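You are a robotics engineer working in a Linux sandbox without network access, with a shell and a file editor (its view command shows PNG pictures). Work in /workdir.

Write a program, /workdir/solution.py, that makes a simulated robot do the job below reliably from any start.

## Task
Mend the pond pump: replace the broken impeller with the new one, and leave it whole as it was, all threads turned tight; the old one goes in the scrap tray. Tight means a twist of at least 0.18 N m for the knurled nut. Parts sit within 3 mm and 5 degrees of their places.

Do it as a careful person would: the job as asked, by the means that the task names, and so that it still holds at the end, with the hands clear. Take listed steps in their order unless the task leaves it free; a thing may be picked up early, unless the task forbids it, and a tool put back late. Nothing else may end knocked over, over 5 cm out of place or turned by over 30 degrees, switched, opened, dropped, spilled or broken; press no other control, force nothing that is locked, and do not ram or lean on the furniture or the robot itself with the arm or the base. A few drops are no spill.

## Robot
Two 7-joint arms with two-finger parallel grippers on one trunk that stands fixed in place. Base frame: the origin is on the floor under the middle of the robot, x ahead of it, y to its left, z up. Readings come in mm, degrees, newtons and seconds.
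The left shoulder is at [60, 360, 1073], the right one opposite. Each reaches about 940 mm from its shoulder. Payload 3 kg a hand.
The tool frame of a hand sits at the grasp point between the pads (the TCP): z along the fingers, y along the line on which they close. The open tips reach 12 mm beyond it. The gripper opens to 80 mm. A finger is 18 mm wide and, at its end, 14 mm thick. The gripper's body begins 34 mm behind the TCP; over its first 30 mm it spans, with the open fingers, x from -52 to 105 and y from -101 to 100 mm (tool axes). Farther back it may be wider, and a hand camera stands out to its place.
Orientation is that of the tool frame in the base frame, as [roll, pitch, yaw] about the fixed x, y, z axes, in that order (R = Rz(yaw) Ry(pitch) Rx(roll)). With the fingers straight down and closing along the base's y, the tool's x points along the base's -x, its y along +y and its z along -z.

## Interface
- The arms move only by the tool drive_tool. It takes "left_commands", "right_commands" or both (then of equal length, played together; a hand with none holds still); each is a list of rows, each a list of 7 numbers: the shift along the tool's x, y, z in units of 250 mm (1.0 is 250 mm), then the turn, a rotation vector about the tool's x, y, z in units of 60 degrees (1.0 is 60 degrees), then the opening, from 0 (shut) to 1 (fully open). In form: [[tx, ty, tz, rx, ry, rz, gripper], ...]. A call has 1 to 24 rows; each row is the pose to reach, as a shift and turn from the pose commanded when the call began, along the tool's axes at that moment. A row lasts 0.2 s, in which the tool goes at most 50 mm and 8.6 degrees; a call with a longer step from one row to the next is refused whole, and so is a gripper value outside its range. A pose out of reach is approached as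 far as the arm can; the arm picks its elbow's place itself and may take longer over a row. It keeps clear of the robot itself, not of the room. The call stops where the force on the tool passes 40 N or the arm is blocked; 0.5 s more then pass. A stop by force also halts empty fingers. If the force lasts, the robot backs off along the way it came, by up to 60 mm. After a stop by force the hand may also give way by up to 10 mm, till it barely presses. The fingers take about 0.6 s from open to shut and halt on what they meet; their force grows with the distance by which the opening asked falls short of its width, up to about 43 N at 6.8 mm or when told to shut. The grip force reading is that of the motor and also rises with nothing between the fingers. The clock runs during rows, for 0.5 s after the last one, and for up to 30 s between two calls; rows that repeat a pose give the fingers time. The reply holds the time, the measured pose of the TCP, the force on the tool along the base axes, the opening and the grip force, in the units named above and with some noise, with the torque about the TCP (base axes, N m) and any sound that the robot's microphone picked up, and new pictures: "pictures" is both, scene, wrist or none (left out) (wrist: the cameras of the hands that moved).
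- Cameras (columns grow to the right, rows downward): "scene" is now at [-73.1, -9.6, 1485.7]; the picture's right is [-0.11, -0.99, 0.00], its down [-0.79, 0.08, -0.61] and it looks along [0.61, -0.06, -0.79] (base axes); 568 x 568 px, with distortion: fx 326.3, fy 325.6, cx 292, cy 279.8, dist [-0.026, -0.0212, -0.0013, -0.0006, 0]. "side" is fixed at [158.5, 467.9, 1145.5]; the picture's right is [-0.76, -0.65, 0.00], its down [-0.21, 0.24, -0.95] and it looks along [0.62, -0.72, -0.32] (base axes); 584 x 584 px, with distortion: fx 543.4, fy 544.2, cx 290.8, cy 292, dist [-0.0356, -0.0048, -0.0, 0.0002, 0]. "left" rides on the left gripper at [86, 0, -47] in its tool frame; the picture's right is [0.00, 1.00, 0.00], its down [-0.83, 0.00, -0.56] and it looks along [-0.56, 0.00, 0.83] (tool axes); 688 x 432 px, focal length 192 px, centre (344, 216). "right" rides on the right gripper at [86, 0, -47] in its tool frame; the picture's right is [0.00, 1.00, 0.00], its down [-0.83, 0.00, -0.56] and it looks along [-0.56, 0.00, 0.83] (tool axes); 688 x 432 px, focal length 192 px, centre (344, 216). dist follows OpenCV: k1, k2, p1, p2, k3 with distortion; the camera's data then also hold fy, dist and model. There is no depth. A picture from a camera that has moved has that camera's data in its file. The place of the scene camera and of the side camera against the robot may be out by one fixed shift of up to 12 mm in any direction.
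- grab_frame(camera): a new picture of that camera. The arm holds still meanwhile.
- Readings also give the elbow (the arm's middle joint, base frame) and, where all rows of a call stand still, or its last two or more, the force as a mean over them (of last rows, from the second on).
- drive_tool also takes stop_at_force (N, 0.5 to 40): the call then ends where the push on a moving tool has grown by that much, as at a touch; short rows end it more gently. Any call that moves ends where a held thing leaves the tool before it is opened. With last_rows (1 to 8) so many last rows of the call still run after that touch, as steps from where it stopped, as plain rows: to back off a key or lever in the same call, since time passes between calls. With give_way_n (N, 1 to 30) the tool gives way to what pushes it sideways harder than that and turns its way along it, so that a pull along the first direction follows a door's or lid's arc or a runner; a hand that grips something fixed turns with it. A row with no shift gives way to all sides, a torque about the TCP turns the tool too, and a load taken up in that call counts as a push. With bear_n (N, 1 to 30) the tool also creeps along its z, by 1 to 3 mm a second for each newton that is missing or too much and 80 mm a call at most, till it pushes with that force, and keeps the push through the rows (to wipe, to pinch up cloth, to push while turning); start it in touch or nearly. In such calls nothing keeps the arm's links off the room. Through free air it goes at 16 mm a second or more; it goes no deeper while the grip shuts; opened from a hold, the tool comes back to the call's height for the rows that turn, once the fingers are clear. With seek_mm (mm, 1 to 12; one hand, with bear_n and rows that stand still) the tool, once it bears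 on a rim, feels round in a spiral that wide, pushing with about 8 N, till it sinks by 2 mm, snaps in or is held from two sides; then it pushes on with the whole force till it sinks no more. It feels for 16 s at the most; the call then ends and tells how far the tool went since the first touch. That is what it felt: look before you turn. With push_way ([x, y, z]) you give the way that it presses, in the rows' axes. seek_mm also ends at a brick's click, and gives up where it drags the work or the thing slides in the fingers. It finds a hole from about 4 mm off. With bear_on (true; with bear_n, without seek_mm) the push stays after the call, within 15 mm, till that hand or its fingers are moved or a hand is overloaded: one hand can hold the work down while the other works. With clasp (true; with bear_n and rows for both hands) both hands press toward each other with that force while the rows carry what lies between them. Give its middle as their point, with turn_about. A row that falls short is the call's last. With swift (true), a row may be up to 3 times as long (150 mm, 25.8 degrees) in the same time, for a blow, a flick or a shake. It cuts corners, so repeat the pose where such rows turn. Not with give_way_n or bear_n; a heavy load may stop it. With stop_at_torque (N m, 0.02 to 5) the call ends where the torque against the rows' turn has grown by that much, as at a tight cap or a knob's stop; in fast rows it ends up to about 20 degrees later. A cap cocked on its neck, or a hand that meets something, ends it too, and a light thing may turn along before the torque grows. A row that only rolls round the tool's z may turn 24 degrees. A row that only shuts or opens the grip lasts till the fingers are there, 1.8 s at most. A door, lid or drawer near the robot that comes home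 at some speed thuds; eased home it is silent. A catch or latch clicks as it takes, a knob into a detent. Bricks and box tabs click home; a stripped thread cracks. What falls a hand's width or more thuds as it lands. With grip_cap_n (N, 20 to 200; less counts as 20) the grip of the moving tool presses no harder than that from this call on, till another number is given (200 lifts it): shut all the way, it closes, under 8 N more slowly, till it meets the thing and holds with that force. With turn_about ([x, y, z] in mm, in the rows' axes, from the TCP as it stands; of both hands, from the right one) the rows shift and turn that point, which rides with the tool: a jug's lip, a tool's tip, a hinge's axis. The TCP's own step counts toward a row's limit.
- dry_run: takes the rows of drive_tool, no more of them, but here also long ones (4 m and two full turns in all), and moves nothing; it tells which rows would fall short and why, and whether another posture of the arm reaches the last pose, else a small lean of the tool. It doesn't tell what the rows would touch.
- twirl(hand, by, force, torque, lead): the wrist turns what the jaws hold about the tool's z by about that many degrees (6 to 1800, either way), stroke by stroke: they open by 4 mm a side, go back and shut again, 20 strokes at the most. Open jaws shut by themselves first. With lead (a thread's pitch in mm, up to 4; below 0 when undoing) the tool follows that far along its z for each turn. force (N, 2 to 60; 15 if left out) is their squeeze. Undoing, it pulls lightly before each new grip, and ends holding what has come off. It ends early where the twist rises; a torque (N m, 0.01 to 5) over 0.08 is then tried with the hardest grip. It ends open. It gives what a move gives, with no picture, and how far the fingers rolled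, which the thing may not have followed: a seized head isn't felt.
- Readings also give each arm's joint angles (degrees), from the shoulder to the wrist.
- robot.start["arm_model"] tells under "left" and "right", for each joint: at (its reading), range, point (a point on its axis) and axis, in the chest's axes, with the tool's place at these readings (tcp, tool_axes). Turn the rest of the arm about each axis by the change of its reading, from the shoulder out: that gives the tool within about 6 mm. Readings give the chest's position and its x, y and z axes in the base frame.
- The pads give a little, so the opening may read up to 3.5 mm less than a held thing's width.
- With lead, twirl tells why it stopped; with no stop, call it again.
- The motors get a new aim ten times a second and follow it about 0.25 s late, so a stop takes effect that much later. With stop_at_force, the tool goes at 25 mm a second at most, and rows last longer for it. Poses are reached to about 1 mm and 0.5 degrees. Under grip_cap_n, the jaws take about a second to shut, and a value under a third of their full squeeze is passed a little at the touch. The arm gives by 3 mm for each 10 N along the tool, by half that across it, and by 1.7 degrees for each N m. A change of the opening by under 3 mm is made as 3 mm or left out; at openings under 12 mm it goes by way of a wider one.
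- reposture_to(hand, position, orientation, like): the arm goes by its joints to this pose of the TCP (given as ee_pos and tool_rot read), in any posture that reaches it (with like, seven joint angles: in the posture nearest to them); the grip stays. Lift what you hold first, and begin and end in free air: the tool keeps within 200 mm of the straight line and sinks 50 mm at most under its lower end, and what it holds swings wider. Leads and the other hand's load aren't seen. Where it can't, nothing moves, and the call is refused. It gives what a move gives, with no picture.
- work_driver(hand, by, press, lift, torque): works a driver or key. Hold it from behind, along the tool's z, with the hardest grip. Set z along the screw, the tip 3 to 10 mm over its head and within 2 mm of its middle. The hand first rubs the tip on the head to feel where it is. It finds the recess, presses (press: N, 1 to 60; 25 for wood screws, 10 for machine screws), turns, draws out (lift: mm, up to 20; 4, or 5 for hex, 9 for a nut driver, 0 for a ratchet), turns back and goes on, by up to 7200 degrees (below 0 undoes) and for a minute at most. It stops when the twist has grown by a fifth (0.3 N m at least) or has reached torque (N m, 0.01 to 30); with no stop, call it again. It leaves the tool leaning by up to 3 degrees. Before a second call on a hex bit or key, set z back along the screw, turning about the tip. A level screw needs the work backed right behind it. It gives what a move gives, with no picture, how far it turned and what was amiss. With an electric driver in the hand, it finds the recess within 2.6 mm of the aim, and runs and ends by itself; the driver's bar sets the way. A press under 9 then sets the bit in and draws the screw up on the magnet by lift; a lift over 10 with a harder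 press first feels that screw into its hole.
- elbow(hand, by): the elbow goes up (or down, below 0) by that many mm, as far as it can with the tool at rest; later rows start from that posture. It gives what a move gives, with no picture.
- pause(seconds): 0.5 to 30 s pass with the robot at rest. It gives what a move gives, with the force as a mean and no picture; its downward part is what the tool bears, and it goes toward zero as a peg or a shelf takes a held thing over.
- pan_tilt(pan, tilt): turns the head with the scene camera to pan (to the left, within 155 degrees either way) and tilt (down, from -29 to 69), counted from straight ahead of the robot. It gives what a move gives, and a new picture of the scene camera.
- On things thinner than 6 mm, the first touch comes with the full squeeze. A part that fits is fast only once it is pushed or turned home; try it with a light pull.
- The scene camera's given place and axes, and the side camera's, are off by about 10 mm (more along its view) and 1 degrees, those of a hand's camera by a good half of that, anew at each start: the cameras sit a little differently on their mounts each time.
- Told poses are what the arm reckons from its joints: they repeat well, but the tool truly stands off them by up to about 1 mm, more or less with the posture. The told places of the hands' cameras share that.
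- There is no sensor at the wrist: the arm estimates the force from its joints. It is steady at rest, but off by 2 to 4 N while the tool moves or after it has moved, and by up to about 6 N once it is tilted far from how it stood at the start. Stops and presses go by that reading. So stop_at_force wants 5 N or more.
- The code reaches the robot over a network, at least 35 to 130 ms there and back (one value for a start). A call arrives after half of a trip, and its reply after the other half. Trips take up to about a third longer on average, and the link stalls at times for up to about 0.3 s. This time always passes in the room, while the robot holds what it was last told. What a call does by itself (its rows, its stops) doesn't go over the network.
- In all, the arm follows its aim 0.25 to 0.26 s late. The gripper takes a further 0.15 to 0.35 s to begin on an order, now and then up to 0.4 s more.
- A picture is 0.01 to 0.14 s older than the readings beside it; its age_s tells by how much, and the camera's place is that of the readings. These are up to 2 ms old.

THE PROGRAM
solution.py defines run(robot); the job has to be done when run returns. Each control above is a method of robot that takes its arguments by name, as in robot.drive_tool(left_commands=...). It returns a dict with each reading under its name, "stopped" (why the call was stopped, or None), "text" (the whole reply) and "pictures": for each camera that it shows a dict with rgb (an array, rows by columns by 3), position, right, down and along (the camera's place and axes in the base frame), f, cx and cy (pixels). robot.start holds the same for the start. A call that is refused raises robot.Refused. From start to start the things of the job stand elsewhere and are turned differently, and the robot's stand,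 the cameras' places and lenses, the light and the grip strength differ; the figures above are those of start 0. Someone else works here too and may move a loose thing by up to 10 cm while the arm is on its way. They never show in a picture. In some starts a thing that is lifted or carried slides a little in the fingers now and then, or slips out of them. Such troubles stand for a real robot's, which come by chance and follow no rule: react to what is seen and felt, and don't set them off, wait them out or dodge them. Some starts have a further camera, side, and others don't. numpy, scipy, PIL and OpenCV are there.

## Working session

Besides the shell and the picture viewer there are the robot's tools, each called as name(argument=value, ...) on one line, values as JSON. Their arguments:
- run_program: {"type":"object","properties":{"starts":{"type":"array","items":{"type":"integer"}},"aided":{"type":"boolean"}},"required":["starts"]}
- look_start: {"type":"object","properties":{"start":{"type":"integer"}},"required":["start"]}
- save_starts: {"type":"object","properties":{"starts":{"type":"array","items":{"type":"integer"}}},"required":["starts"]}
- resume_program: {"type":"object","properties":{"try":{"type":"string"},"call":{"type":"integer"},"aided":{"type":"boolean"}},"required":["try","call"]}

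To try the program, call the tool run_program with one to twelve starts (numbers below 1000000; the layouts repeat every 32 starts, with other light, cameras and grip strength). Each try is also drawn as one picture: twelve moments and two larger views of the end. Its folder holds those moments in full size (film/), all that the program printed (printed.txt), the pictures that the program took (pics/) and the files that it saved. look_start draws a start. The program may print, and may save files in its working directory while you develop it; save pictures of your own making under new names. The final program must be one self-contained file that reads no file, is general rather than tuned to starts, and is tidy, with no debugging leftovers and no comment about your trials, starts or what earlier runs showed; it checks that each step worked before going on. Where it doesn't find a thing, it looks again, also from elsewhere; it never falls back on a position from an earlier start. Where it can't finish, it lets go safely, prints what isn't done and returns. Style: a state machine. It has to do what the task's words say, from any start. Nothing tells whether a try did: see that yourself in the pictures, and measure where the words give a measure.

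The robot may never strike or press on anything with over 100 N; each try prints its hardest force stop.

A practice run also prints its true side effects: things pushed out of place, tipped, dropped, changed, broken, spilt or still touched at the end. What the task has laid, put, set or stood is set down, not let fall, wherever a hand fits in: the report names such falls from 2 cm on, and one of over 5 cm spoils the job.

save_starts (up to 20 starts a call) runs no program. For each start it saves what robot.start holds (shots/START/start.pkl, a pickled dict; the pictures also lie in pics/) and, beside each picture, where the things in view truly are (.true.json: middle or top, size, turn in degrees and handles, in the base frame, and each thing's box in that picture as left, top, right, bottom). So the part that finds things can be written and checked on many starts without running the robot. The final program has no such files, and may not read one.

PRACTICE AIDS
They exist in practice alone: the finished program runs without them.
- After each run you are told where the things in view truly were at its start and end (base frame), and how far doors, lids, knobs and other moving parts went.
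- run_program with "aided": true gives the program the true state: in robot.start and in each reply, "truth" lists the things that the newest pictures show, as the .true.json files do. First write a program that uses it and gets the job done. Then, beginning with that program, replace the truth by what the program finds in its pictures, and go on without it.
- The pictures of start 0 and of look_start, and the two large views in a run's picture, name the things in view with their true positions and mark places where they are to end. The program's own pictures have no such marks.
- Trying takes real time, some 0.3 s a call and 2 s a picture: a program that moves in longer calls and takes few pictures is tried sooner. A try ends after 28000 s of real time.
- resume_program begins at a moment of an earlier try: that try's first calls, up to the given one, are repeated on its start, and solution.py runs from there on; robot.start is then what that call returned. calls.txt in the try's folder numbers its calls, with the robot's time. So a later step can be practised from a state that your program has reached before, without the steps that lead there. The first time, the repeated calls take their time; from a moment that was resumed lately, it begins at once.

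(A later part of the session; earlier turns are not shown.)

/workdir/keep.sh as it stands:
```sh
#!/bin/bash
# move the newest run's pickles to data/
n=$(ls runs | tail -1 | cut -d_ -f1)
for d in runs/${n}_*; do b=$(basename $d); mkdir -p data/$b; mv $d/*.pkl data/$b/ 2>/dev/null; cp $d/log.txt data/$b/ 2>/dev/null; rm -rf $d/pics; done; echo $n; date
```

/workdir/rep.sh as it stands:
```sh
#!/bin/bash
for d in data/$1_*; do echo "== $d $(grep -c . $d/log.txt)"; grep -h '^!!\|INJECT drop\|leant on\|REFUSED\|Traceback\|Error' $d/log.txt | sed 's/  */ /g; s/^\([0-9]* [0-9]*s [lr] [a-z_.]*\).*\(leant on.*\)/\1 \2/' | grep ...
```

run_program(starts=[2012,2013,2024,2025,2026,2027,2028,2029,2030,2031,2037,2040], aided=true)

```text
start 2012: the program ran to its end; ended at 1379 s after 543 calls; force stops 0; side effects: none; picture: runs/033_start2012/film.png
truly, at the start (base frame, mm): pump housing middle [760.0, 113.0, 783.0], turned -93.0 degrees; new impeller middle [818.0, 386.0, 774.0], turned 129.0 degrees; pump cover middle [746.0, 120.0, 826.0], turned -93.0 degrees; knurled nut middle [792.0, 143.0, 824.0], turned -93.0 degrees; knurled nut middle [704.0, 149.0, 824.0], turned -93.0 degrees; strainer cage middle [746.0, 120.0, 840.0], turned -93.0 degrees; scrap tray top [752.0, -135.0, 744.0], turned -92.0 degrees; scrap tray middle [752.0, -135.0, 755.0], turned -92.0 degrees
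truly, at the end (base frame, mm): pump housing middle [761.0, 113.0, 783.0], turned -93.0 degrees; new impeller middle [747.0, 121.0, 796.0], turned 115.0 degrees; pump cover middle [747.0, 121.0, 826.0], turned -93.0 degrees; knurled nut middle [792.0, 144.0, 824.0], turned -128.0 degrees; knurled nut middle [704.0, 149.0, 824.0], turned -146.0 degrees; strainer cage middle [747.0, 121.0, 840.0], turned -152.0 degrees; broken impeller middle [757.0, -135.0, 765.0], turned -76.0 degrees; scrap tray top [752.0, -135.0, 744.0], turned -92.0 degrees
Trying to take the cage off: the strainer cage slipped out of the fingers.
Trying to put the broken impeller in the tray: the broken impeller slipped out of the fingers.
Trying to turn the nuts tight: the knurled nut slipped out of the fingers.
The pump is mended.

start 2013: the program ran to its end; ended at 1549 s after 594 calls; force stops 0; side effects: none; picture: runs/033_start2013/film.png
truly, at the start (base frame, mm): pump housing middle [727.0, -15.0, 783.0], turned -132.0 degrees; new impeller middle [676.0, 265.0, 774.0], turned 101.0 degrees; pump cover middle [721.0, 0.0, 826.0], turned -132.0 degrees; knurled nut middle [687.0, -38.0, 824.0], turned -132.0 degrees; knurled nut middle [705.0, 48.0, 824.0], turned -132.0 degrees; strainer cage middle [721.0, 0.0, 840.0], turned -132.0 degrees; scrap tray top [810.0, -249.0, 744.0], turned -88.0 degrees; parts board middle [796.0, 281.0, 753.0], turned -88.0 degrees; scrap tray middle [810.0, -249.0, 755.0], turned -88.0 degrees
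truly, at the end (base frame, mm): pump housing middle [727.0, -16.0, 783.0], turned -132.0 degrees; new impeller middle [721.0, -1.0, 796.0], turned 101.0 degrees; pump cover middle [722.0, -1.0, 826.0], turned -132.0 degrees; knurled nut middle [687.0, -39.0, 824.0], turned 117.0 degrees; knurled nut middle [705.0, 48.0, 824.0], turned 141.0 degrees; strainer cage middle [721.0, -1.0, 840.0], turned 148.0 degrees; broken impeller middle [815.0, -251.0, 778.0], turned -133.0 degrees; scrap tray top [811.0, -250.0, 744.0], turned -88.0 degrees
Trying to take the cage off: the strainer cage slipped out of the fingers.
Trying to undo the nuts: the knurled nut slipped out of the fingers.
Trying to press the cage on: the place for the strainer cage is not level.
Trying to press the cage on: the place for the strainer cage is not level.
Trying to press the cage on: the place for the strainer cage is not level.
Trying to press the cage on: the place for the strainer cage is not level.
Trying to press the cage on: the place for the strainer cage is not level.
Trying to press the cage on: the place for the strainer cage is not level.
The pump is mended.

start 2024: the program ran to its end; ended at 822 s after 310 calls; force stops 0; side effects: pond impeller on the floor; picture: runs/033_start2024/film.png
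truly, at the start (base frame, mm): pump housing middle [753.0, -70.0, 783.0], turned -59.0 degrees; new impeller middle [694.0, 320.0, 774.0], turned -47.0 degrees; pump cover middle [737.0, -71.0, 826.0], turned -59.0 degrees; knurled nut middle [761.0, -26.0, 824.0], turned -59.0 degrees; strainer cage middle [737.0, -71.0, 840.0], turned -59.0 degrees; scrap tray top [802.0, -302.0, 744.0], turned -95.0 degrees; parts board middle [733.0, 239.0, 753.0], turned -105.0 degrees
truly, at the end (base frame, mm): pump housing middle [731.0, -80.0, 783.0], turned -59.0 degrees; new impeller middle [426.0, 258.0, 27.0], turned -153.0 degrees; pump cover middle [635.0, -276.0, 756.0], turned -59.0 degrees; knurled nut middle [721.0, -205.0, 748.0], turned -114.0 degrees; knurled nut middle [723.0, -420.0, 748.0], turned -124.0 degrees; knurled nut middle [626.0, -547.0, 748.0], turned 118.0 degrees; strainer cage middle [754.0, -540.0, 777.0], turned -59.0 degrees; broken impeller middle [804.0, -304.0, 778.0], turned -59.0 degrees; scrap tray top [802.0, -302.0, 744.0], turned -95.0 degrees
Trying to undo the nuts: the knurled nut slipped out of the fingers.
Trying to undo the nuts: the knurled nut slipped out of the fingers.
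Trying to seat the new impeller: the new impeller slipped out of the fingers.
Trying to seat the new impeller: the new impeller is not to be found.
Trying to seat the new impeller: the new impeller is not to be found.
Trying to seat the new impeller: the new impeller is not to be found.
Trying to seat the new impeller: the new impeller is not to be found.
Trying to seat the new impeller: the new impeller is not to be found.
Trying to seat the new impeller: the new impeller is not to be found.
Trying to seat the new impeller: the new impeller is not to be found.
Not done: seat the new impeller; seat the cover; turn the nuts tight; slide the pump back to its place; press the cage on

start 2025: the program ran to its end; ended at 1188 s after 550 calls; force stops 0; side effects: none; picture: runs/033_start2025/film.png
truly, at the start (base frame, mm): pump housing middle [782.0, 120.0, 783.0], turned -98.0 degrees; new impeller middle [882.0, 369.0, 774.0], turned -43.0 degrees; pump cover middle [768.0, 129.0, 826.0], turned -98.0 degrees; knurled nut middle [761.0, 79.0, 824.0], turned -98.0 degrees; knurled nut middle [728.0, 161.0, 824.0], turned -98.0 degrees; strainer cage middle [768.0, 129.0, 840.0], turned -98.0 degrees; scrap tray top [818.0, -117.0, 744.0], turned -88.0 degrees; scrap tray middle [818.0, -117.0, 755.0], turned -88.0 degrees; parts board middle [804.0, 413.0, 753.0], turned -88.0 degrees
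truly, at the end (base frame, mm): pump housing middle [781.0, 123.0, 783.0], turned -97.0 degrees; new impeller middle [767.0, 131.0, 796.0], turned -38.0 degrees; pump cover middle [768.0, 131.0, 826.0], turned -97.0 degrees; knurled nut middle [761.0, 81.0, 824.0], turned -162.0 degrees; knurled nut middle [726.0, 162.0, 824.0], turned -134.0 degrees; strainer cage middle [767.0, 132.0, 840.0], turned -97.0 degrees; broken impeller middle [821.0, -118.0, 778.0], turned -85.0 degrees; scrap tray top [818.0, -117.0, 744.0], turned -88.0 degrees
Trying to undo the nuts: the knurled nut slipped out of the fingers.
Trying to put the broken impeller in the tray: the broken impeller slipped out of the fingers.
The pump is mended.

start 2026: the program ran to its end; ended at 1220 s after 552 calls; force stops 0; side effects: none; picture: runs/033_start2026/film.png
truly, at the start (base frame, mm): pump housing middle [697.0, 31.0, 783.0], turned -98.0 degrees; new impeller middle [735.0, 272.0, 774.0], turned -94.0 degrees; pump cover middle [684.0, 40.0, 826.0], turned -98.0 degrees; knurled nut middle [677.0, -10.0, 824.0], turned -98.0 degrees; knurled nut middle [731.0, 59.0, 824.0], turned -98.0 degrees; knurled nut middle [644.0, 72.0, 824.0], turned -98.0 degrees; strainer cage middle [684.0, 40.0, 840.0], turned -98.0 degrees; scrap tray top [759.0, -237.0, 744.0], turned -90.0 degrees; scrap tray middle [759.0, -237.0, 755.0], turned -90.0 degrees; parts board middle [704.0, 209.0, 753.0], turned -89.0 degrees
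truly, at the end (base frame, mm): pump housing middle [697.0, 32.0, 783.0], turned -99.0 degrees; new impeller middle [684.0, 41.0, 796.0], turned -99.0 degrees; pump cover middle [684.0, 42.0, 826.0], turned -99.0 degrees; knurled nut middle [676.0, -9.0, 824.0], turned 75.0 degrees; knurled nut middle [731.0, 60.0, 824.0], turned 121.0 degrees; knurled nut middle [644.0, 74.0, 824.0], turned 165.0 degrees; strainer cage middle [684.0, 42.0, 840.0], turned -100.0 degrees; broken impeller middle [761.0, -236.0, 778.0], turned -99.0 degrees; scrap tray top [759.0, -237.0, 744.0], turned -90.0 degrees
Trying to put the broken impeller in the tray: the broken impeller slipped out of the fingers.
Trying to seat the new impeller: the new impeller slipped out of the fingers.
Trying to turn the nuts tight: the knurled nut slipped out of the fingers.
The pump is mended.

start 2027: the program ran to its end; ended at 1180 s after 520 calls; force stops 0; side effects: none; picture: runs/033_start2027/film.png
truly, at the start (base frame, mm): pump housing middle [741.0, 152.0, 783.0], turned -97.0 degrees; new impeller middle [643.0, 499.0, 774.0], turned 49.0 degrees; pump cover middle [727.0, 161.0, 826.0], turned -97.0 degrees; knurled nut middle [721.0, 110.0, 824.0], turned -97.0 degrees; knurled nut middle [686.0, 191.0, 824.0], turned -97.0 degrees; strainer cage middle [727.0, 161.0, 840.0], turned -97.0 degrees; scrap tray top [778.0, -61.0, 744.0], turned -87.0 degrees; scrap tray middle [778.0, -61.0, 755.0], turned -87.0 degrees; parts board middle [751.0, 468.0, 753.0], turned -87.0 degrees
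truly, at the end (base frame, mm): pump housing middle [739.0, 153.0, 783.0], turned -97.0 degrees; new impeller middle [725.0, 161.0, 796.0], turned 49.0 degrees; pump cover middle [726.0, 161.0, 826.0], turned -97.0 degrees; knurled nut middle [719.0, 111.0, 824.0], turned 166.0 degrees; knurled nut middle [684.0, 192.0, 824.0], turned -165.0 degrees; strainer cage middle [725.0, 161.0, 840.0], turned -97.0 degrees; broken impeller middle [778.0, -60.0, 778.0], turned -99.0 degrees; scrap tray top [778.0, -61.0, 744.0], turned -87.0 degrees
Trying to undo the nuts: the knurled nut slipped out of the fingers.
Trying to put the broken impeller in the tray: the broken impeller slipped out of the fingers.
Trying to seat the new impeller: the new impeller slipped out of the fingers.
Trying to seat the cover: the pump cover slipped out of the fingers.
The pump is mended.

start 2028: the program ran to its end; ended at 1167 s after 529 calls; force stops 0; side effects: none; picture: runs/033_start2028/film.png
truly, at the start (base frame, mm): pump housing middle [753.0, -103.0, 783.0], turned -104.0 degrees; new impeller middle [556.0, -71.0, 774.0], turned 60.0 degrees; pump cover middle [741.0, -93.0, 826.0], turned -104.0 degrees; knurled nut middle [790.0, -78.0, 824.0], turned -104.0 degrees; knurled nut middle [704.0, -58.0, 824.0], turned -104.0 degrees; strainer cage middle [741.0, -93.0, 840.0], turned -104.0 degrees; scrap tray top [712.0, -401.0, 744.0], turned -100.0 degrees; scrap tray middle [712.0, -401.0, 755.0], turned -100.0 degrees; parts board middle [801.0, 121.0, 753.0], turned -100.0 degrees
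truly, at the end (base frame, mm): pump housing middle [753.0, -104.0, 783.0], turned -103.0 degrees; new impeller middle [740.0, -93.0, 796.0], turned 62.0 degrees; pump cover middle [741.0, -93.0, 826.0], turned -103.0 degrees; knurled nut middle [789.0, -79.0, 824.0], turned -153.0 degrees; knurled nut middle [703.0, -58.0, 824.0], turned 65.0 degrees; strainer cage middle [740.0, -93.0, 840.0], turned -104.0 degrees; broken impeller middle [716.0, -403.0, 778.0], turned -103.0 degrees; scrap tray top [712.0, -401.0, 744.0], turned -100.0 degrees
Trying to undo the nuts: the knurled nut slipped out of the fingers.
Trying to put the broken impeller in the tray: the broken impeller slipped out of the fingers.
Trying to seat the new impeller: the new impeller slipped out of the fingers.
The pump is mended.

start 2029: the program ran to its end; ended at 2127 s after 512 calls; force stops 0; side effects: none; picture: runs/033_start2029/film.png
truly, at the start (base frame, mm): pump housing middle [726.0, 91.0, 783.0], turned -80.0 degrees; new impeller middle [707.0, 270.0, 774.0], turned -64.0 degrees; pump cover middle [710.0, 95.0, 826.0], turned -80.0 degrees; knurled nut middle [662.0, 112.0, 824.0], turned -80.0 degrees; strainer cage middle [710.0, 95.0, 840.0], turned -80.0 degrees; scrap tray top [849.0, -148.0, 744.0], turned -93.0 degrees; scrap tray middle [849.0, -148.0, 755.0], turned -93.0 degrees
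truly, at the end (base frame, mm): pump housing middle [725.0, 91.0, 783.0], turned -80.0 degrees; new impeller middle [707.0, 270.0, 774.0], turned -64.0 degrees; pump cover middle [754.0, 397.0, 756.0], turned -80.0 degrees; knurled nut middle [666.0, 324.0, 748.0], turned -104.0 degrees; knurled nut middle [787.0, 253.0, 748.0], turned 134.0 degrees; knurled nut middle [818.0, 300.0, 748.0], turned -43.0 degrees; strainer cage middle [762.0, 564.0, 777.0], turned -80.0 degrees; broken impeller middle [698.0, 85.0, 821.0], turned -82.0 degrees; scrap tray top [849.0, -148.0, 744.0], turned -93.0 degrees
Trying to put the broken impeller in the tray: the broken impeller slipped out of the fingers.
Trying to put the broken impeller in the tray: the broken impeller is not to be found.
Trying to put the broken impeller in the tray: the broken impeller is not to be found.
Trying to put the broken impeller in the tray: the broken impeller is not to be found.
Trying to put the broken impeller in the tray: the broken impeller is not to be found.
Trying to put the broken impeller in the tray: the broken impeller is not to be found.
Trying to put the broken impeller in the tray: the broken impeller is not to be found.
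Trying to put the broken impeller in the tray: the broken impeller is not to be found.
Not done: put the broken impeller in the tray; seat the new impeller; seat the cover; turn the nuts tight; slide the pump back to its place; press the cage on

start 2030: the program ran to its end; ended at 1257 s after 540 calls; force stops 0; side effects: none; picture: runs/033_start2030/film.png
truly, at the start (base frame, mm): pump housing middle [749.0, 80.0, 783.0], turned -110.0 degrees; new impeller middle [761.0, 410.0, 774.0], turned 128.0 degrees; pump cover middle [738.0, 91.0, 826.0], turned -110.0 degrees; knurled nut middle [706.0, 131.0, 824.0], turned -110.0 degrees; strainer cage middle [738.0, 91.0, 840.0], turned -110.0 degrees; scrap tray top [849.0, -157.0, 744.0], turned -91.0 degrees; scrap tray middle [849.0, -157.0, 755.0], turned -91.0 degrees
truly, at the end (base frame, mm): pump housing middle [750.0, 80.0, 783.0], turned -110.0 degrees; new impeller middle [739.0, 92.0, 796.0], turned 128.0 degrees; pump cover middle [740.0, 92.0, 826.0], turned -110.0 degrees; knurled nut middle [721.0, 44.0, 824.0], turned 93.0 degrees; knurled nut middle [706.0, 131.0, 824.0], turned -158.0 degrees; strainer cage middle [739.0, 92.0, 840.0], turned -100.0 degrees; broken impeller middle [851.0, -161.0, 778.0], turned -109.0 degrees; scrap tray top [849.0, -157.0, 744.0], turned -91.0 degrees
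Trying to undo the nuts: the knurled nut slipped out of the fingers.
Trying to seat the new impeller: the new impeller slipped out of the fingers.
Trying to turn the nuts tight: the hand met something beside the knurled nut.
Trying to turn the nuts tight: the knurled nut is not where it was.
Trying to turn the nuts tight: the knurled nut slipped out of the fingers.
Trying to press the cage on: the strainer cage is not where it was.
The pump is mended.

start 2031: the program ran to its end; ended at 1264 s after 548 calls; force stops 0; side effects: none; picture: runs/033_start2031/film.png
truly, at the start (base frame, mm): pump housing middle [693.0, 142.0, 783.0], turned -79.0 degrees; new impeller middle [659.0, 451.0, 774.0], turned 4.0 degrees; pump cover middle [677.0, 146.0, 826.0], turned -79.0 degrees; knurled nut middle [715.0, 180.0, 824.0], turned -79.0 degrees; knurled nut middle [629.0, 163.0, 824.0], turned -79.0 degrees; strainer cage middle [677.0, 146.0, 840.0], turned -79.0 degrees; scrap tray top [768.0, -196.0, 744.0], turned -88.0 degrees; parts board middle [636.0, 373.0, 753.0], turned -62.0 degrees; scrap tray middle [768.0, -196.0, 755.0], turned -88.0 degrees
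truly, at the end (base frame, mm): pump housing middle [692.0, 143.0, 783.0], turned -80.0 degrees; new impeller middle [677.0, 147.0, 796.0], turned -53.0 degrees; pump cover middle [677.0, 148.0, 826.0], turned -80.0 degrees; knurled nut middle [686.0, 97.0, 824.0], turned -128.0 degrees; knurled nut middle [715.0, 180.0, 824.0], turned 118.0 degrees; knurled nut middle [628.0, 164.0, 824.0], turned -142.0 degrees; strainer cage middle [677.0, 147.0, 840.0], turned -129.0 degrees; broken impeller middle [773.0, -198.0, 778.0], turned -110.0 degrees; scrap tray top [768.0, -196.0, 744.0], turned -88.0 degrees; parts board middle [636.0, 373.0, 753.0], turned -62.0 degrees
Trying to turn the nuts tight: the knurled nut slipped out of the fingers.
Trying to turn the nuts tight: the knurled nut slipped out of the fingers.
Trying to press the cage on: the strainer cage slipped out of the fingers.
The pump is mended.

start 2037: the program ran to its end; ended at 1223 s after 520 calls; force stops 0; side effects: none; picture: runs/033_start2037/film.png
truly, at the start (base frame, mm): pump housing middle [725.0, 217.0, 783.0], turned -46.0 degrees; new impeller middle [553.0, 486.0, 765.0], turned -120.0 degrees; pump cover middle [710.0, 212.0, 826.0], turned -46.0 degrees; knurled nut middle [724.0, 261.0, 824.0], turned -46.0 degrees; knurled nut middle [660.0, 200.0, 824.0], turned -46.0 degrees; strainer cage middle [710.0, 212.0, 840.0], turned -46.0 degrees; scrap tray top [829.0, -29.0, 744.0], turned -78.0 degrees; parts board middle [661.0, 515.0, 753.0], turned -71.0 degrees; scrap tray middle [829.0, -29.0, 755.0], turned -78.0 degrees
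truly, at the end (base frame, mm): pump housing middle [724.0, 217.0, 783.0], turned -46.0 degrees; new impeller middle [709.0, 212.0, 796.0], turned -97.0 degrees; pump cover middle [709.0, 211.0, 826.0], turned -46.0 degrees; knurled nut middle [723.0, 261.0, 824.0], turned -179.0 degrees; knurled nut middle [659.0, 200.0, 824.0], turned -95.0 degrees; strainer cage middle [708.0, 212.0, 840.0], turned -47.0 degrees; broken impeller middle [833.0, -29.0, 778.0], turned -46.0 degrees; scrap tray top [829.0, -29.0, 744.0], turned -78.0 degrees
Trying to take the cage off: the strainer cage slipped out of the fingers.
Trying to take the cage off: the strainer cage slipped out of the fingers.
Trying to seat the new impeller: the new impeller slipped out of the fingers.
The pump is mended.

start 2040: the program ran to its end; ended at 5467 s after 975 calls; force stops 0; side effects: pond cage on the floor; picture: runs/033_start2040/film.png
truly, at the start (base frame, mm): pump housing middle [673.0, -83.0, 783.0], turned -63.0 degrees; new impeller middle [905.0, 136.0, 774.0], turned -86.0 degrees; pump cover middle [657.0, -83.0, 826.0], turned -63.0 degrees; knurled nut middle [685.0, -41.0, 824.0], turned -63.0 degrees; knurled nut middle [606.0, -80.0, 824.0], turned -63.0 degrees; strainer cage middle [657.0, -83.0, 840.0], turned -63.0 degrees; scrap tray top [716.0, -386.0, 744.0], turned -102.0 degrees; scrap tray middle [716.0, -386.0, 755.0], turned -102.0 degrees
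truly, at the end (base frame, mm): pump housing middle [673.0, -83.0, 783.0], turned -63.0 degrees; new impeller middle [657.0, -83.0, 796.0], turned 154.0 degrees; pump cover middle [657.0, -84.0, 826.0], turned -63.0 degrees; knurled nut middle [680.0, -129.0, 824.0], turned -79.0 degrees; knurled nut middle [685.0, -41.0, 824.0], turned 0.0 degrees; knurled nut middle [606.0, -80.0, 824.0], turned 135.0 degrees; strainer cage middle [646.0, -435.0, 42.0], turned -173.0 degrees; broken impeller middle [718.0, -387.0, 778.0], turned -63.0 degrees; scrap tray top [716.0, -386.0, 744.0], turned -102.0 degrees
Trying to take the cage off: the strainer cage slipped out of the fingers.
Trying to take the cage off: the strainer cage is not to be found.
Trying to take the cage off: the strainer cage is not to be found.
Trying to take the cage off: the strainer cage is not to be found.
Trying to take the cage off: the strainer cage is not to be found.
Trying to seat the new impeller: the new impeller slipped out of the fingers.
Trying to seat the cover: the pump cover slipped out of the fingers.
Trying to turn the nuts tight: the knurled nut is not where it was.
Trying to turn the nuts tight: the knurled nut slipped out of the fingers.
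Trying to press the cage on: the strainer cage is out of reach.
Trying to press the cage on: the strainer cage is not to be found.
Trying to press the cage on: the strainer cage is not to be found.
Trying to press the cage on: the strainer cage is not to be found.
Trying to press the cage on: the strainer cage is not to be found.
Trying to press the cage on: the strainer cage is not to be found.
Trying to press the cage on: the strainer cage is not to be found.
Trying to press the cage on: the strainer cage is not to be found.
Not done: press the cage on
```

```bash
cd /workdir && ./keep.sh; ls; ./rep.sh 033 | tail -80
```

```text
033
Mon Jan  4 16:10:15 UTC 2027
cal1.py
crop2.py
crops.py
ct.py
data
dbg.py
dbg2.py
dbg3.py
dev.py
e1.py
e10.py
e2.py
e3.py
e4.py
e5.py
e6.py
e7.py
e8.py
e9.py
ed.py
fake.py
ff.sh
hc.py
hs.py
ht.py
keep.sh
lg.sh
lib0.py
lib1.py
mkres.py
mont.py
nd.py
nv.py
pics
plantest.py
reach.py
rep.sh
runs
shots
sl.py
solution.py
src
src_v1
src_v2
src_v3
src_v4
src_v5
st.py
start0
summ.py
t1.py
t2.py
t3.py
t4.py
t5.py
t6.py
t7.py
vcal.py
vcal2.py
vev.py
vis.py
vt.py
wall.py
zoom.py
== data/033_start2012 873
  1 INJECT drop strainer cage [ 740.4 217.1 928.3 -119.9 0. ]
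  1 INJECT drop broken impeller [683.1 20. 887.9 -63.8 -0. ]
  1 INJECT drop knurled nut [667.8 169.7 859. -63.8 0.1]
  1 !! The pump is mended.
== data/033_start2013 958
  1 INJECT drop strainer cage [726.2 -72.5 928.4 -30.1 0.1]
  1 INJECT drop knurled nut [694.5 -85.9 855.8 83.4 -0. ]
  6 !! Trying to press the cage on: the place for the strainer cage is not level.
  1 !! The pump is mended.
== data/033_start2024 666
  1 INJECT drop knurled nut [ 717.4 -220.9 826.6 78.9 0. ]
  1 INJECT drop knurled nut [ 662.7 -205.6 826.6 -14.2 -0.1]
  1 INJECT drop new impeller [682.3 222.6 850.9 -15.1 -0.2]
  7 !! Trying to seat the new impeller: the new impeller is not to be found.
  1 !! Not done: seat the new impeller; seat the cover; turn the nuts tight; slide the pump back to its place; press the cage on
== data/033_start2025 841
  1 INJECT drop knurled nut [714.3 93.4 875.1 21.3 0. ]
  1 INJECT drop broken impeller [737.6 139.7 904.6 -69.2 0. ]
  1 !! The pump is mended.
== data/033_start2026 866
  1 INJECT drop broken impeller [628.5 111.3 904.5 6.3 -0.1]
  1 INJECT drop new impeller [ 719.2 202.9 849.9 -135. -0.1]
  1 INJECT drop knurled nut [ 773. 135.3 827.8 -158. 0.3]
  1 !! The pump is mended.
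== data/033_start2027 830
  1 INJECT drop knurled nut [725.4 279.2 827.2 -66.7 -0.1]
  1 INJECT drop broken impeller [782.4 -60.9 850.6 23.3 -0.3]
  1 INJECT drop new impeller [ 654.1 452. 849.4 -120.1 0.1]
  1 !! The pump is mended.
== data/033_start2028 829
  1 INJECT drop knurled nut [ 707.4 -212.9 838.5 60.9 0.1]
  1 INJECT drop broken impeller [ 722.4 -100.2 906.4 -14.2 0.2]
  1 INJECT drop new impeller [627.3 -83.9 887.3 165.1 0.3]
  1 !! The pump is mended.
== data/033_start2029 1349
  1 INJECT drop broken impeller [709. 95.2 903.6 -49.9 0.2]
  7 !! Trying to put the broken impeller in the tray: the broken impeller is not to be found.
  1 !! Not done: put the broken impeller in the tray; seat the new impeller; seat the cover; turn the nuts tight; slide the pump back to its place; press the cage on
== data/033_start2030 884
  1 INJECT drop knurled nut [ 659. -56.5 794.7 -163.9 -0.1]
  1 INJECT drop new impeller [ 758.5 360.6 851.2 -134.9 0.1]
  1 !! Trying to turn the nuts tight: the hand met something beside the knurled nut.
  1 !! Trying to turn the nuts tight: the knurled nut is not where it was.
  1 INJECT drop knurled nut [761.8 365.4 771.4 50.8 -1.5]
  1 !! Trying to press the cage on: the strainer cage is not where it was.
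  1 !! The pump is mended.
== data/033_start2031 852
  1 INJECT drop knurled nut [ 752.8 269.5 828. -124.2 -0.1]
  1 INJECT drop knurled nut [743.7 262.1 839.2 -49. 0.2]
  1 INJECT drop strainer cage [ 638.3 435.4 856.3 -109.1 -0.1]
  1 !! The pump is mended.
== data/033_start2037 814
  1 INJECT drop strainer cage [ 724.8 353.1 919.6 -150. -0. ]
  1 INJECT drop strainer cage [ 738.4 473.7 858. -120. -0.1]
  1 INJECT drop new impeller [536.7 547. 854.4 -20.3 2.5]
  1 !! The pump is mended.
== data/033_start2040 2373
  1 INJECT drop strainer cage [ 646.3 -130. 927.4 -45. -0.3]
  4 !! Trying to take the cage off: the strainer cage is not to be found.
  1 INJECT drop new impeller [ 764.6 107. 849.7 -179.8 39.8]
  1 !! Trying to turn the nuts tight: the knurled nut is not where it was.
  1 INJECT drop knurled nut [ 692.8 -180.3 848.9 108.1 -0.2]
  1 !! Trying to press the cage on: the strainer cage is out of reach.
  7 !! Trying to press the cage on: the strainer cage is not to be found.
  1 !! Not done: press the cage on
```

```bash
cd /workdir && wc -l src/*.py && cat ff.sh && sed -n 120,200p fake.py
```

```text
  262 src/a_motion.py
  452 src/b_vision.py
  973 src/c_job.py
   79 src/d_dev.py
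   31 src/e_inject.py
 1797 total
#!/bin/bash
a=$1; b=$2; m=$(( (a+b)/2 ))
OMP_NUM_THREADS=1 python3 fake.py "range($a,$m)" ${3:-0.2} > /tmp/f1.txt 2>&1 &
sleep 1; OMP_NUM_THREADS=1 python3 fake.py "range($m,$b)" ${3:-0.2} > /tmp/f2.txt 2>&1; wait
cat /tmp/f1.txt /tmp/f2.txt | awk '/^[0-9]+ OK/{h=$0; n++; next} /^[0-9]+ FAIL/{h=""} {if(h!=""){print h; h=""} print} END{print n" OK"}'
                    if o.where=='pump' and norm(p[:2]-o.p[:2])<12 and p[2]<top:
                        if stop_at_force: p=p.copy(); p[2]=top; stop='force'
                        elif o.shape is CAGE:
                            a['F']=(top-p[2])*3
                            if a['F']>20 and o.p[2]>CAGE.seat: o.p[2]=CAGE.seat; text='heard: snap\n'
            else:
                pts=hand_points(joined(p,yaw,lean)[None],a['gap'])[0]
                th=[('table',(0,0,9e3,TABLE)),('board',(*s.board,48,TABLE+26)),('housing',(*s.pump,69,DECK-8)),('housing',(*s.pump,64,DECK))]+[('stud',(*s.stud(k),3,STUD_TOP)) for k in range(3)]+[(o.name,b) for o in s.parts if o is not q and (o.st[4]<3 or norm(o.p-p)>90) for b in o.bulk()]
                for n,(x,y,r,top) in th:
                    if ((norm(pts[:,:2]-(x,y))<r)&(pts[:,2]<top-0.5)).any(): s.note(f'hand hits {n}')
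            a['p'],a['R']=p,R
            if stop: return s.reply(h,stop,"is now the measured one\n",bool(pictures))
        if s.slip and not s.moved and not a['held'] and s.rng.random()<0.02:
            L=[o for o in s.parts if o.where=='table' and o.name!='old' and norm(o.p-a['p'])>170]
            if L: o=L[s.rng.integers(len(L))]; s.drop(o,50); s.moved=1; s.note(f'(moved {o.name} to {o.st})')
        return s.reply(h,None,text,bool(pictures))
class FView:
    def __init__(s,p,mount=None): s.p=p['p']
    def remount(s,m): pass
def ffind(fig,view,near,within,floors,tilts=(0,),allowed=None,leeway=None):
    C=[joined(W.pump,TABLE,0,0)] if fig is HOUSING_LOOK else [q.st for q in W.parts if q.fig is fig and q.where!='hand']
    C=[c+joined(W.rng.normal(size=2)*0.15,0,0,0) for c in C if norm(fig.middle(c)[:2]-near)<within and (not allowed or allowed(fig.middle(c)-6*UP,fig.middle(c)-6*UP)>0) and norm(c[:2]-view.p[:2])<(view.p[2]-TABLE+47)*2.2
       and (floors is None or min(abs(c[2]-fig.rest_height(c[4])-f) for f in floors)<8 and min(abs(c[4]-t) for t in tilts)<15)]
    return [(0.8,c) for c in sorted(C,key=lambda c:norm(c[:2]-near))]
def fturn(views,mid,feat): return (W.parts[1].st[3] if feat[0][0] is HOLE_LOOK else W.turn)%120,0.8
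def fmap(s,view,pump):
    G=s.GRID; s.inland=W.inland(G); bare=(s.inland>0)&(norm(G-W.pump)>100)&(norm(G-W.tray)>80)&(norm(G-W.board)>58)&(norm(G-W.parts[6].p[:2])>30)&((G-W.pump)@heading(W.ty)<270)
    for k in (1.1,1.2,1.3): bare&=norm(G-(view.p[:2]-(86,0))*(1-k)-W.pump*k)>70*k
    s.room=s.CELL*ndimage.distance_transform_edt(bare)
sol.View=FView; Figure.find=ffind; Figure.hunt=lambda f,views,near,within,floors,allowed:ffind(f,views[0],near,within,None,allowed=allowed); Figure.refine=lambda f,v,st,l:st
def fnear(f,st): return [q.st for q in W.parts if q.fig is f and q.where!='hand' and norm(q.st[:3]-st[:3])<6]
Figure.score=lambda f,v,st,share=0:0.8*bool(fnear(f,st)); Figure.refine=lambda f,v,st,l:(fnear(f,st)+[st])[0] if st[4] else st
sol.find_turn=fturn; sol.find_mount=lambda f,si,st,d:(np.zeros(6),si[0][1]); TableMap.__init__=fmap; TableMap.add=lambda s,v:None; TableMap.find_tray=lambda s,v:W.tray.copy()
if __name__=='__main__':
    import io,contextlib
    for n in eval(sys.argv[1]):
        v=len(sys.argv)>3; W=Fake(n,float(sys.argv[2]),v); W.job=Job(W); out=io.StringIO(); t0=time.time()
        with contextlib.redirect_stdout(sys.stdout if v else out):
            try: W.job.run()
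            except Exception: print(traceback.format_exc(-4))
        ok=all(q.where=='pump' and abs(q.p[2]-q.shape.seat)<0.1 for q in W.parts if q.name!='old') and norm(W.parts[5].p[:2]-W.tray)<50 and norm(W.pump-W.home)<20
        print(n,'OK' if ok else 'FAIL',f'{W.calls} calls {W.pics} pics {W.t:.0f}s cpu {time.time()-t0:.0f}')
        for l in W.notes+list(dict.fromkeys(l for l in out.getvalue().splitlines() if 'is mended' not in l)):
            if not ok or not any(w in l for w in ('(slip','(moved','slipped out','not where it was','@free_hand.jaws')): print('     ',l[:150])
```

```bash
cd /workdir && cat src/a_motion.py
```

```text
"""Mend the pond pump: open it, swap the impeller, and close it tight again.

Lengths are in mm, angles in degrees, forces in N, all in the robot's base frame.
"""
from dataclasses import dataclass, replace
from enum import Enum
from functools import partial
from itertools import product

import cv2
import numpy as np
from scipy import ndimage
from scipy.spatial.transform import Rotation

TABLE = 740.0            # height of the table top
DECK = TABLE + 70.0      # top face of the pump housing
CLUTTER = TABLE + 32.0   # top of what else lies on the table
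STUD_CIRCLE = 51.0
STUD_TOP = TABLE + 87.0
THREAD = 6.1             # turns of a nut on its stud, of 1 mm each
FINGER_TIP = 12.0        # beyond the TCP
SOFT_GRIP, HARD_GRIP = 20, 200
ALL_ROUND = (-165, -45, 75)   # turns of the hand for looking at a thing from three sides
UP = np.array([0.0, 0.0, 1.0])


class Setback(Exception):
    """A step did not work; it is worth another try."""


# ---------------------------------------------------------------- geometry

def norm(v):
    return np.linalg.norm(v, axis=-1)


def cos_sin(angle):
    return np.cos(np.radians(angle)), np.sin(np.radians(angle))


def heading(angle):
    return np.stack(cos_sin(angle), -1)


def bearing(v):
    return np.degrees(np.arctan2(v[..., 1], v[..., 0]))


def wrap(angle, period=360.0):
    return (angle + period / 2) % period - period / 2


def joined(vectors, *numbers):
    """Vectors with numbers added at their ends; both may be arrays of such."""
    columns = np.moveaxis(np.asarray(vectors, float), -1, 0)
    return np.stack(np.broadcast_arrays(*columns, *numbers), -1)


def axis_of(stance):
    """A stance is x, y, z, a bearing, and the tilt of an upright axis toward that bearing.

    For a part, the point is the middle of its underside. For a hand it is the TCP, the
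    axis runs up along the fingers, and the bearing, its yaw, points away from its camera.
    """
    cos, sin = cos_sin(stance[..., 4])
    return joined(heading(stance[..., 3]) * sin[..., None], cos)


def tool_axes(pose):
    return Rotation.from_euler('ZY', pose[..., 3:5] + (0, 180), degrees=True)


def raised(pose, by):
    return pose + (0, 0, by, 0, 0)


def drawn_back(pose, by):
    return pose + by * joined(axis_of(pose), 0, 0)


def tip_depth(lean):
    cos, sin = cos_sin(lean)
    return FINGER_TIP * cos + 9 * abs(sin)


def line(start, goal, step=40.0):
    """The rows from one pose to another, within the drive's limits."""
    way = goal - start
    only_spins = norm(way[:2]) < 1e-6 and abs(way[2]) < 1 and start[4] == goal[4] == 0
    rows = np.ceil(max(norm(way[:3]) / step, norm(way[3:]) / (24 if only_spins else 8)) - 1e-6)
    return list(np.linspace(start, goal, int(rows) + 1)[1:])


# ---------------------------------------------------------------- moving

class Arm:
    """Drives one arm by poses in the base frame."""

    REACH = 698.0   # from shoulder to wrist, nearly stretched

    def __init__(self, robot, side):
        self.robot, self.side, self.reply = robot, side, robot.start
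        self.sign = 1 if side == 'left' else -1
        self.shoulder = np.array([60.0, 360.0 * self.sign, 1073.0])
        self.ready, self.resting = self.ahead(570, 20, TABLE + 250), self.ahead(320, 3, TABLE + 320)
        self.opening = 80.0
        self.mount = None        # the hand camera's offset from its told place
        self.aim = np.zeros(5)   # the pose last commanded
        self.take_stock()

    def reading(self, name):
        return np.array(self.reply[f'{self.side}_{name}'], float)

    @property
    def axes(self):
        return Rotation.from_euler('xyz', self.reading('tool_rot'), degrees=True)

    @property
    def pose(self):
        place = self.reading('ee_pos')
        yaw, lean, _ = (self.axes * tool_axes(np.zeros(5))).as_euler('ZYX', degrees=True)
        return joined(place, self.unwound(place[:2], yaw), lean)

    @property
    def gap(self):
        return float(self.reading('finger_gap'))

    @property
    def push(self):
        return self.reading('contact_force')[2]

    @property
    def twist(self):
        return self.reading('wrist_torque')[2]

    @property
    def contorted(self):
        return abs(self.reading('joint angles')[[0, 2, 4]]).max() > 105

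    def heard(self, sound):
        return any(text.startswith('heard') and sound in text for text in self.reply['text'].splitlines())

    def ahead(self, distance, inward, z, lean=0.0):
        """A pose in the plane of the arm, which is turned inward by some angle."""
        yaw = -inward * self.sign
        return joined(self.shoulder[:2] + distance * heading(yaw), z, yaw, lean)

    def outward(self, xy):
        return bearing(xy - self.shoulder[:2])

    def yaw_range(self, xy):
        middle = self.outward(xy) - 45 * self.sign
        return middle - 144, middle + 144

    def unwound(self, xy, yaw):
        """The same yaw, as near to the middle of the wrist's range as full turns bring it."""
        middle = np.mean(self.yaw_range(xy))
        return middle + wrap(yaw - middle)

    def slack(self, pose):
        """How much farther the arm could stretch at a pose."""
        axis = axis_of(pose)
        way = pose[..., :3] + 207 * axis - self.shoulder
        return self.REACH - np.hypot((way * axis).sum(-1), norm(np.cross(way, axis)) - 88)

    def reaches(self, pose):
        """Whether the arm is long enough for a pose, and its wrist bends back far enough."""
        way = pose[..., :2] - self.shoulder[:2]
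        lean_back = -pose[..., 4] * cos_sin(pose[..., 3] - bearing(way))[0]
        return (self.slack(pose) >= 0) & (lean_back <= 0.08 * norm(way) - 12)

    def drawn_in(self, pose, slack=-5.0):
        """A pose, shifted toward the shoulder if that is needed to leave the arm some slack."""
        for _ in range(3):
            lack = np.minimum(self.slack(pose) - slack, 0)
            pose = pose + lack[..., None] * joined(heading(self.outward(pose[..., :2])), 0, 0, 0)
        return pose

    def nearest_to(self, xy, z):
        """The place next to xy that the upright hand gets to, well clear of the other arm."""
        xy = np.array([max(xy[0], 450), self.sign * max(self.sign * xy[1], -300)])
        return self.drawn_in(joined(xy, z, 0, 0), 0)[:2]

    def call(self, control, **arguments):
        self.reply = getattr(self.robot, control)(**arguments)
        return self.reply['stopped'] or ('out of reach' if 'out of reach' in self.reply['text'] else None)

    def take_stock(self):
        """Go on from the measured pose, as the robot does after a stop."""
        self.aim, self.aim_axes = self.pose, self.axes

    def play(self, path, picture=False, **options):
        """Go through poses, one a row. Returns why the arm stopped early, if it did."""
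        if (self.aim_axes.inv() * tool_axes(self.aim)).magnitude() > 1e-4:
            path = [self.aim] + path
        while path:
            back, rows = self.aim_axes.inv(), []
            for pose in path[:24]:
                spin = self.aim[3] - pose[3]
                if pose[4] == self.aim[4] == 0:
                    turn = spin * UP
                elif abs(spin) < 150:
                    turn = (back * tool_axes(pose)).as_rotvec(degrees=True)
                else:
                    break
                shift = back.apply(pose[:3] - self.aim[:3])
                rows.append(np.r_[shift / 250, turn / 60, self.opening / 80].tolist())
            goal, path = path[len(rows) - 1], path[len(rows):]
            if picture and not path:
                options['pictures'] = 'wrist'
            stopped = self.call('drive_tool', **{f'{self.side}_commands': rows}, **options)
            if not stopped:
                self.aim, self.aim_axes = goal.copy(), tool_axes(goal)
                continue
            if "row's line" in self.reply['text'] and np.allclose(np.delete(goal - self.aim, 2), 0):
                self.aim = raised(self.aim, self.pose[2] - self.aim[2])
            else:
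                self.take_stock()
            return stopped
        return None

    def go(self, goal, step=40.0, wait=0, **options):
        """Go straight to a pose, by at most `step` a row, and stay there for `wait` rows."""
        return self.play(line(self.aim, goal, step) + [goal] * wait, **options)

    def rise(self, by, **options):
        return self.go(raised(self.aim, by), **options)

    def creep(self, goal):
        """Go slowly to a pose, stopping at a touch that a second try feels too."""
        return self.go(goal, step=5, stop_at_force=10) and self.go(goal, step=5, stop_at_force=10)

    def jaws(self, opening, squeeze=HARD_GRIP):
        self.opening = opening
        self.play([self.aim], grip_cap_n=squeeze)

    def feel_down(self, z, slack):
        """Sink gently to a touch, expected within `slack` of z. Returns how far over z it came."""
        for _ in range(3):
            before = self.pose[2]
            stopped = self.rise(z - slack - 4 - self.aim[2], step=2, stop_at_force=7)
            if not stopped or self.pose[2] < z + slack or self.pose[2] > before - 0.7 or 'left the' in stopped:
                break
        return self.pose[2] - z

    def reckon(self):
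        """In free air and at rest: draw the reckoned aim toward the measured pose."""
        error = self.pose - self.aim
        self.aim = self.aim + error * (1, 1, 1, 1, 0) * (1.0 if norm(error) > 2.5 else 0.3)
        self.aim_axes = tool_axes(self.aim)

    def unwind(self, pose):
        """Go to a pose high in the air by the joints, into the plain posture with the elbow on top."""
        like = [float(-self.sign * self.outward(pose[:2])), 10.0, 0.0, 110.0, 0.0, 55.0, 0.0]
        try:
            stopped = self.call('reposture_to', hand=self.side, position=pose[:3].tolist(), like=like,
                                orientation=tool_axes(pose).as_euler('xyz', degrees=True).tolist())
            self.take_stock()
        except self.robot.Refused:
            stopped = self.go(pose)
        if stopped:
            raise Setback(f'the {self.side} arm is blocked')
```

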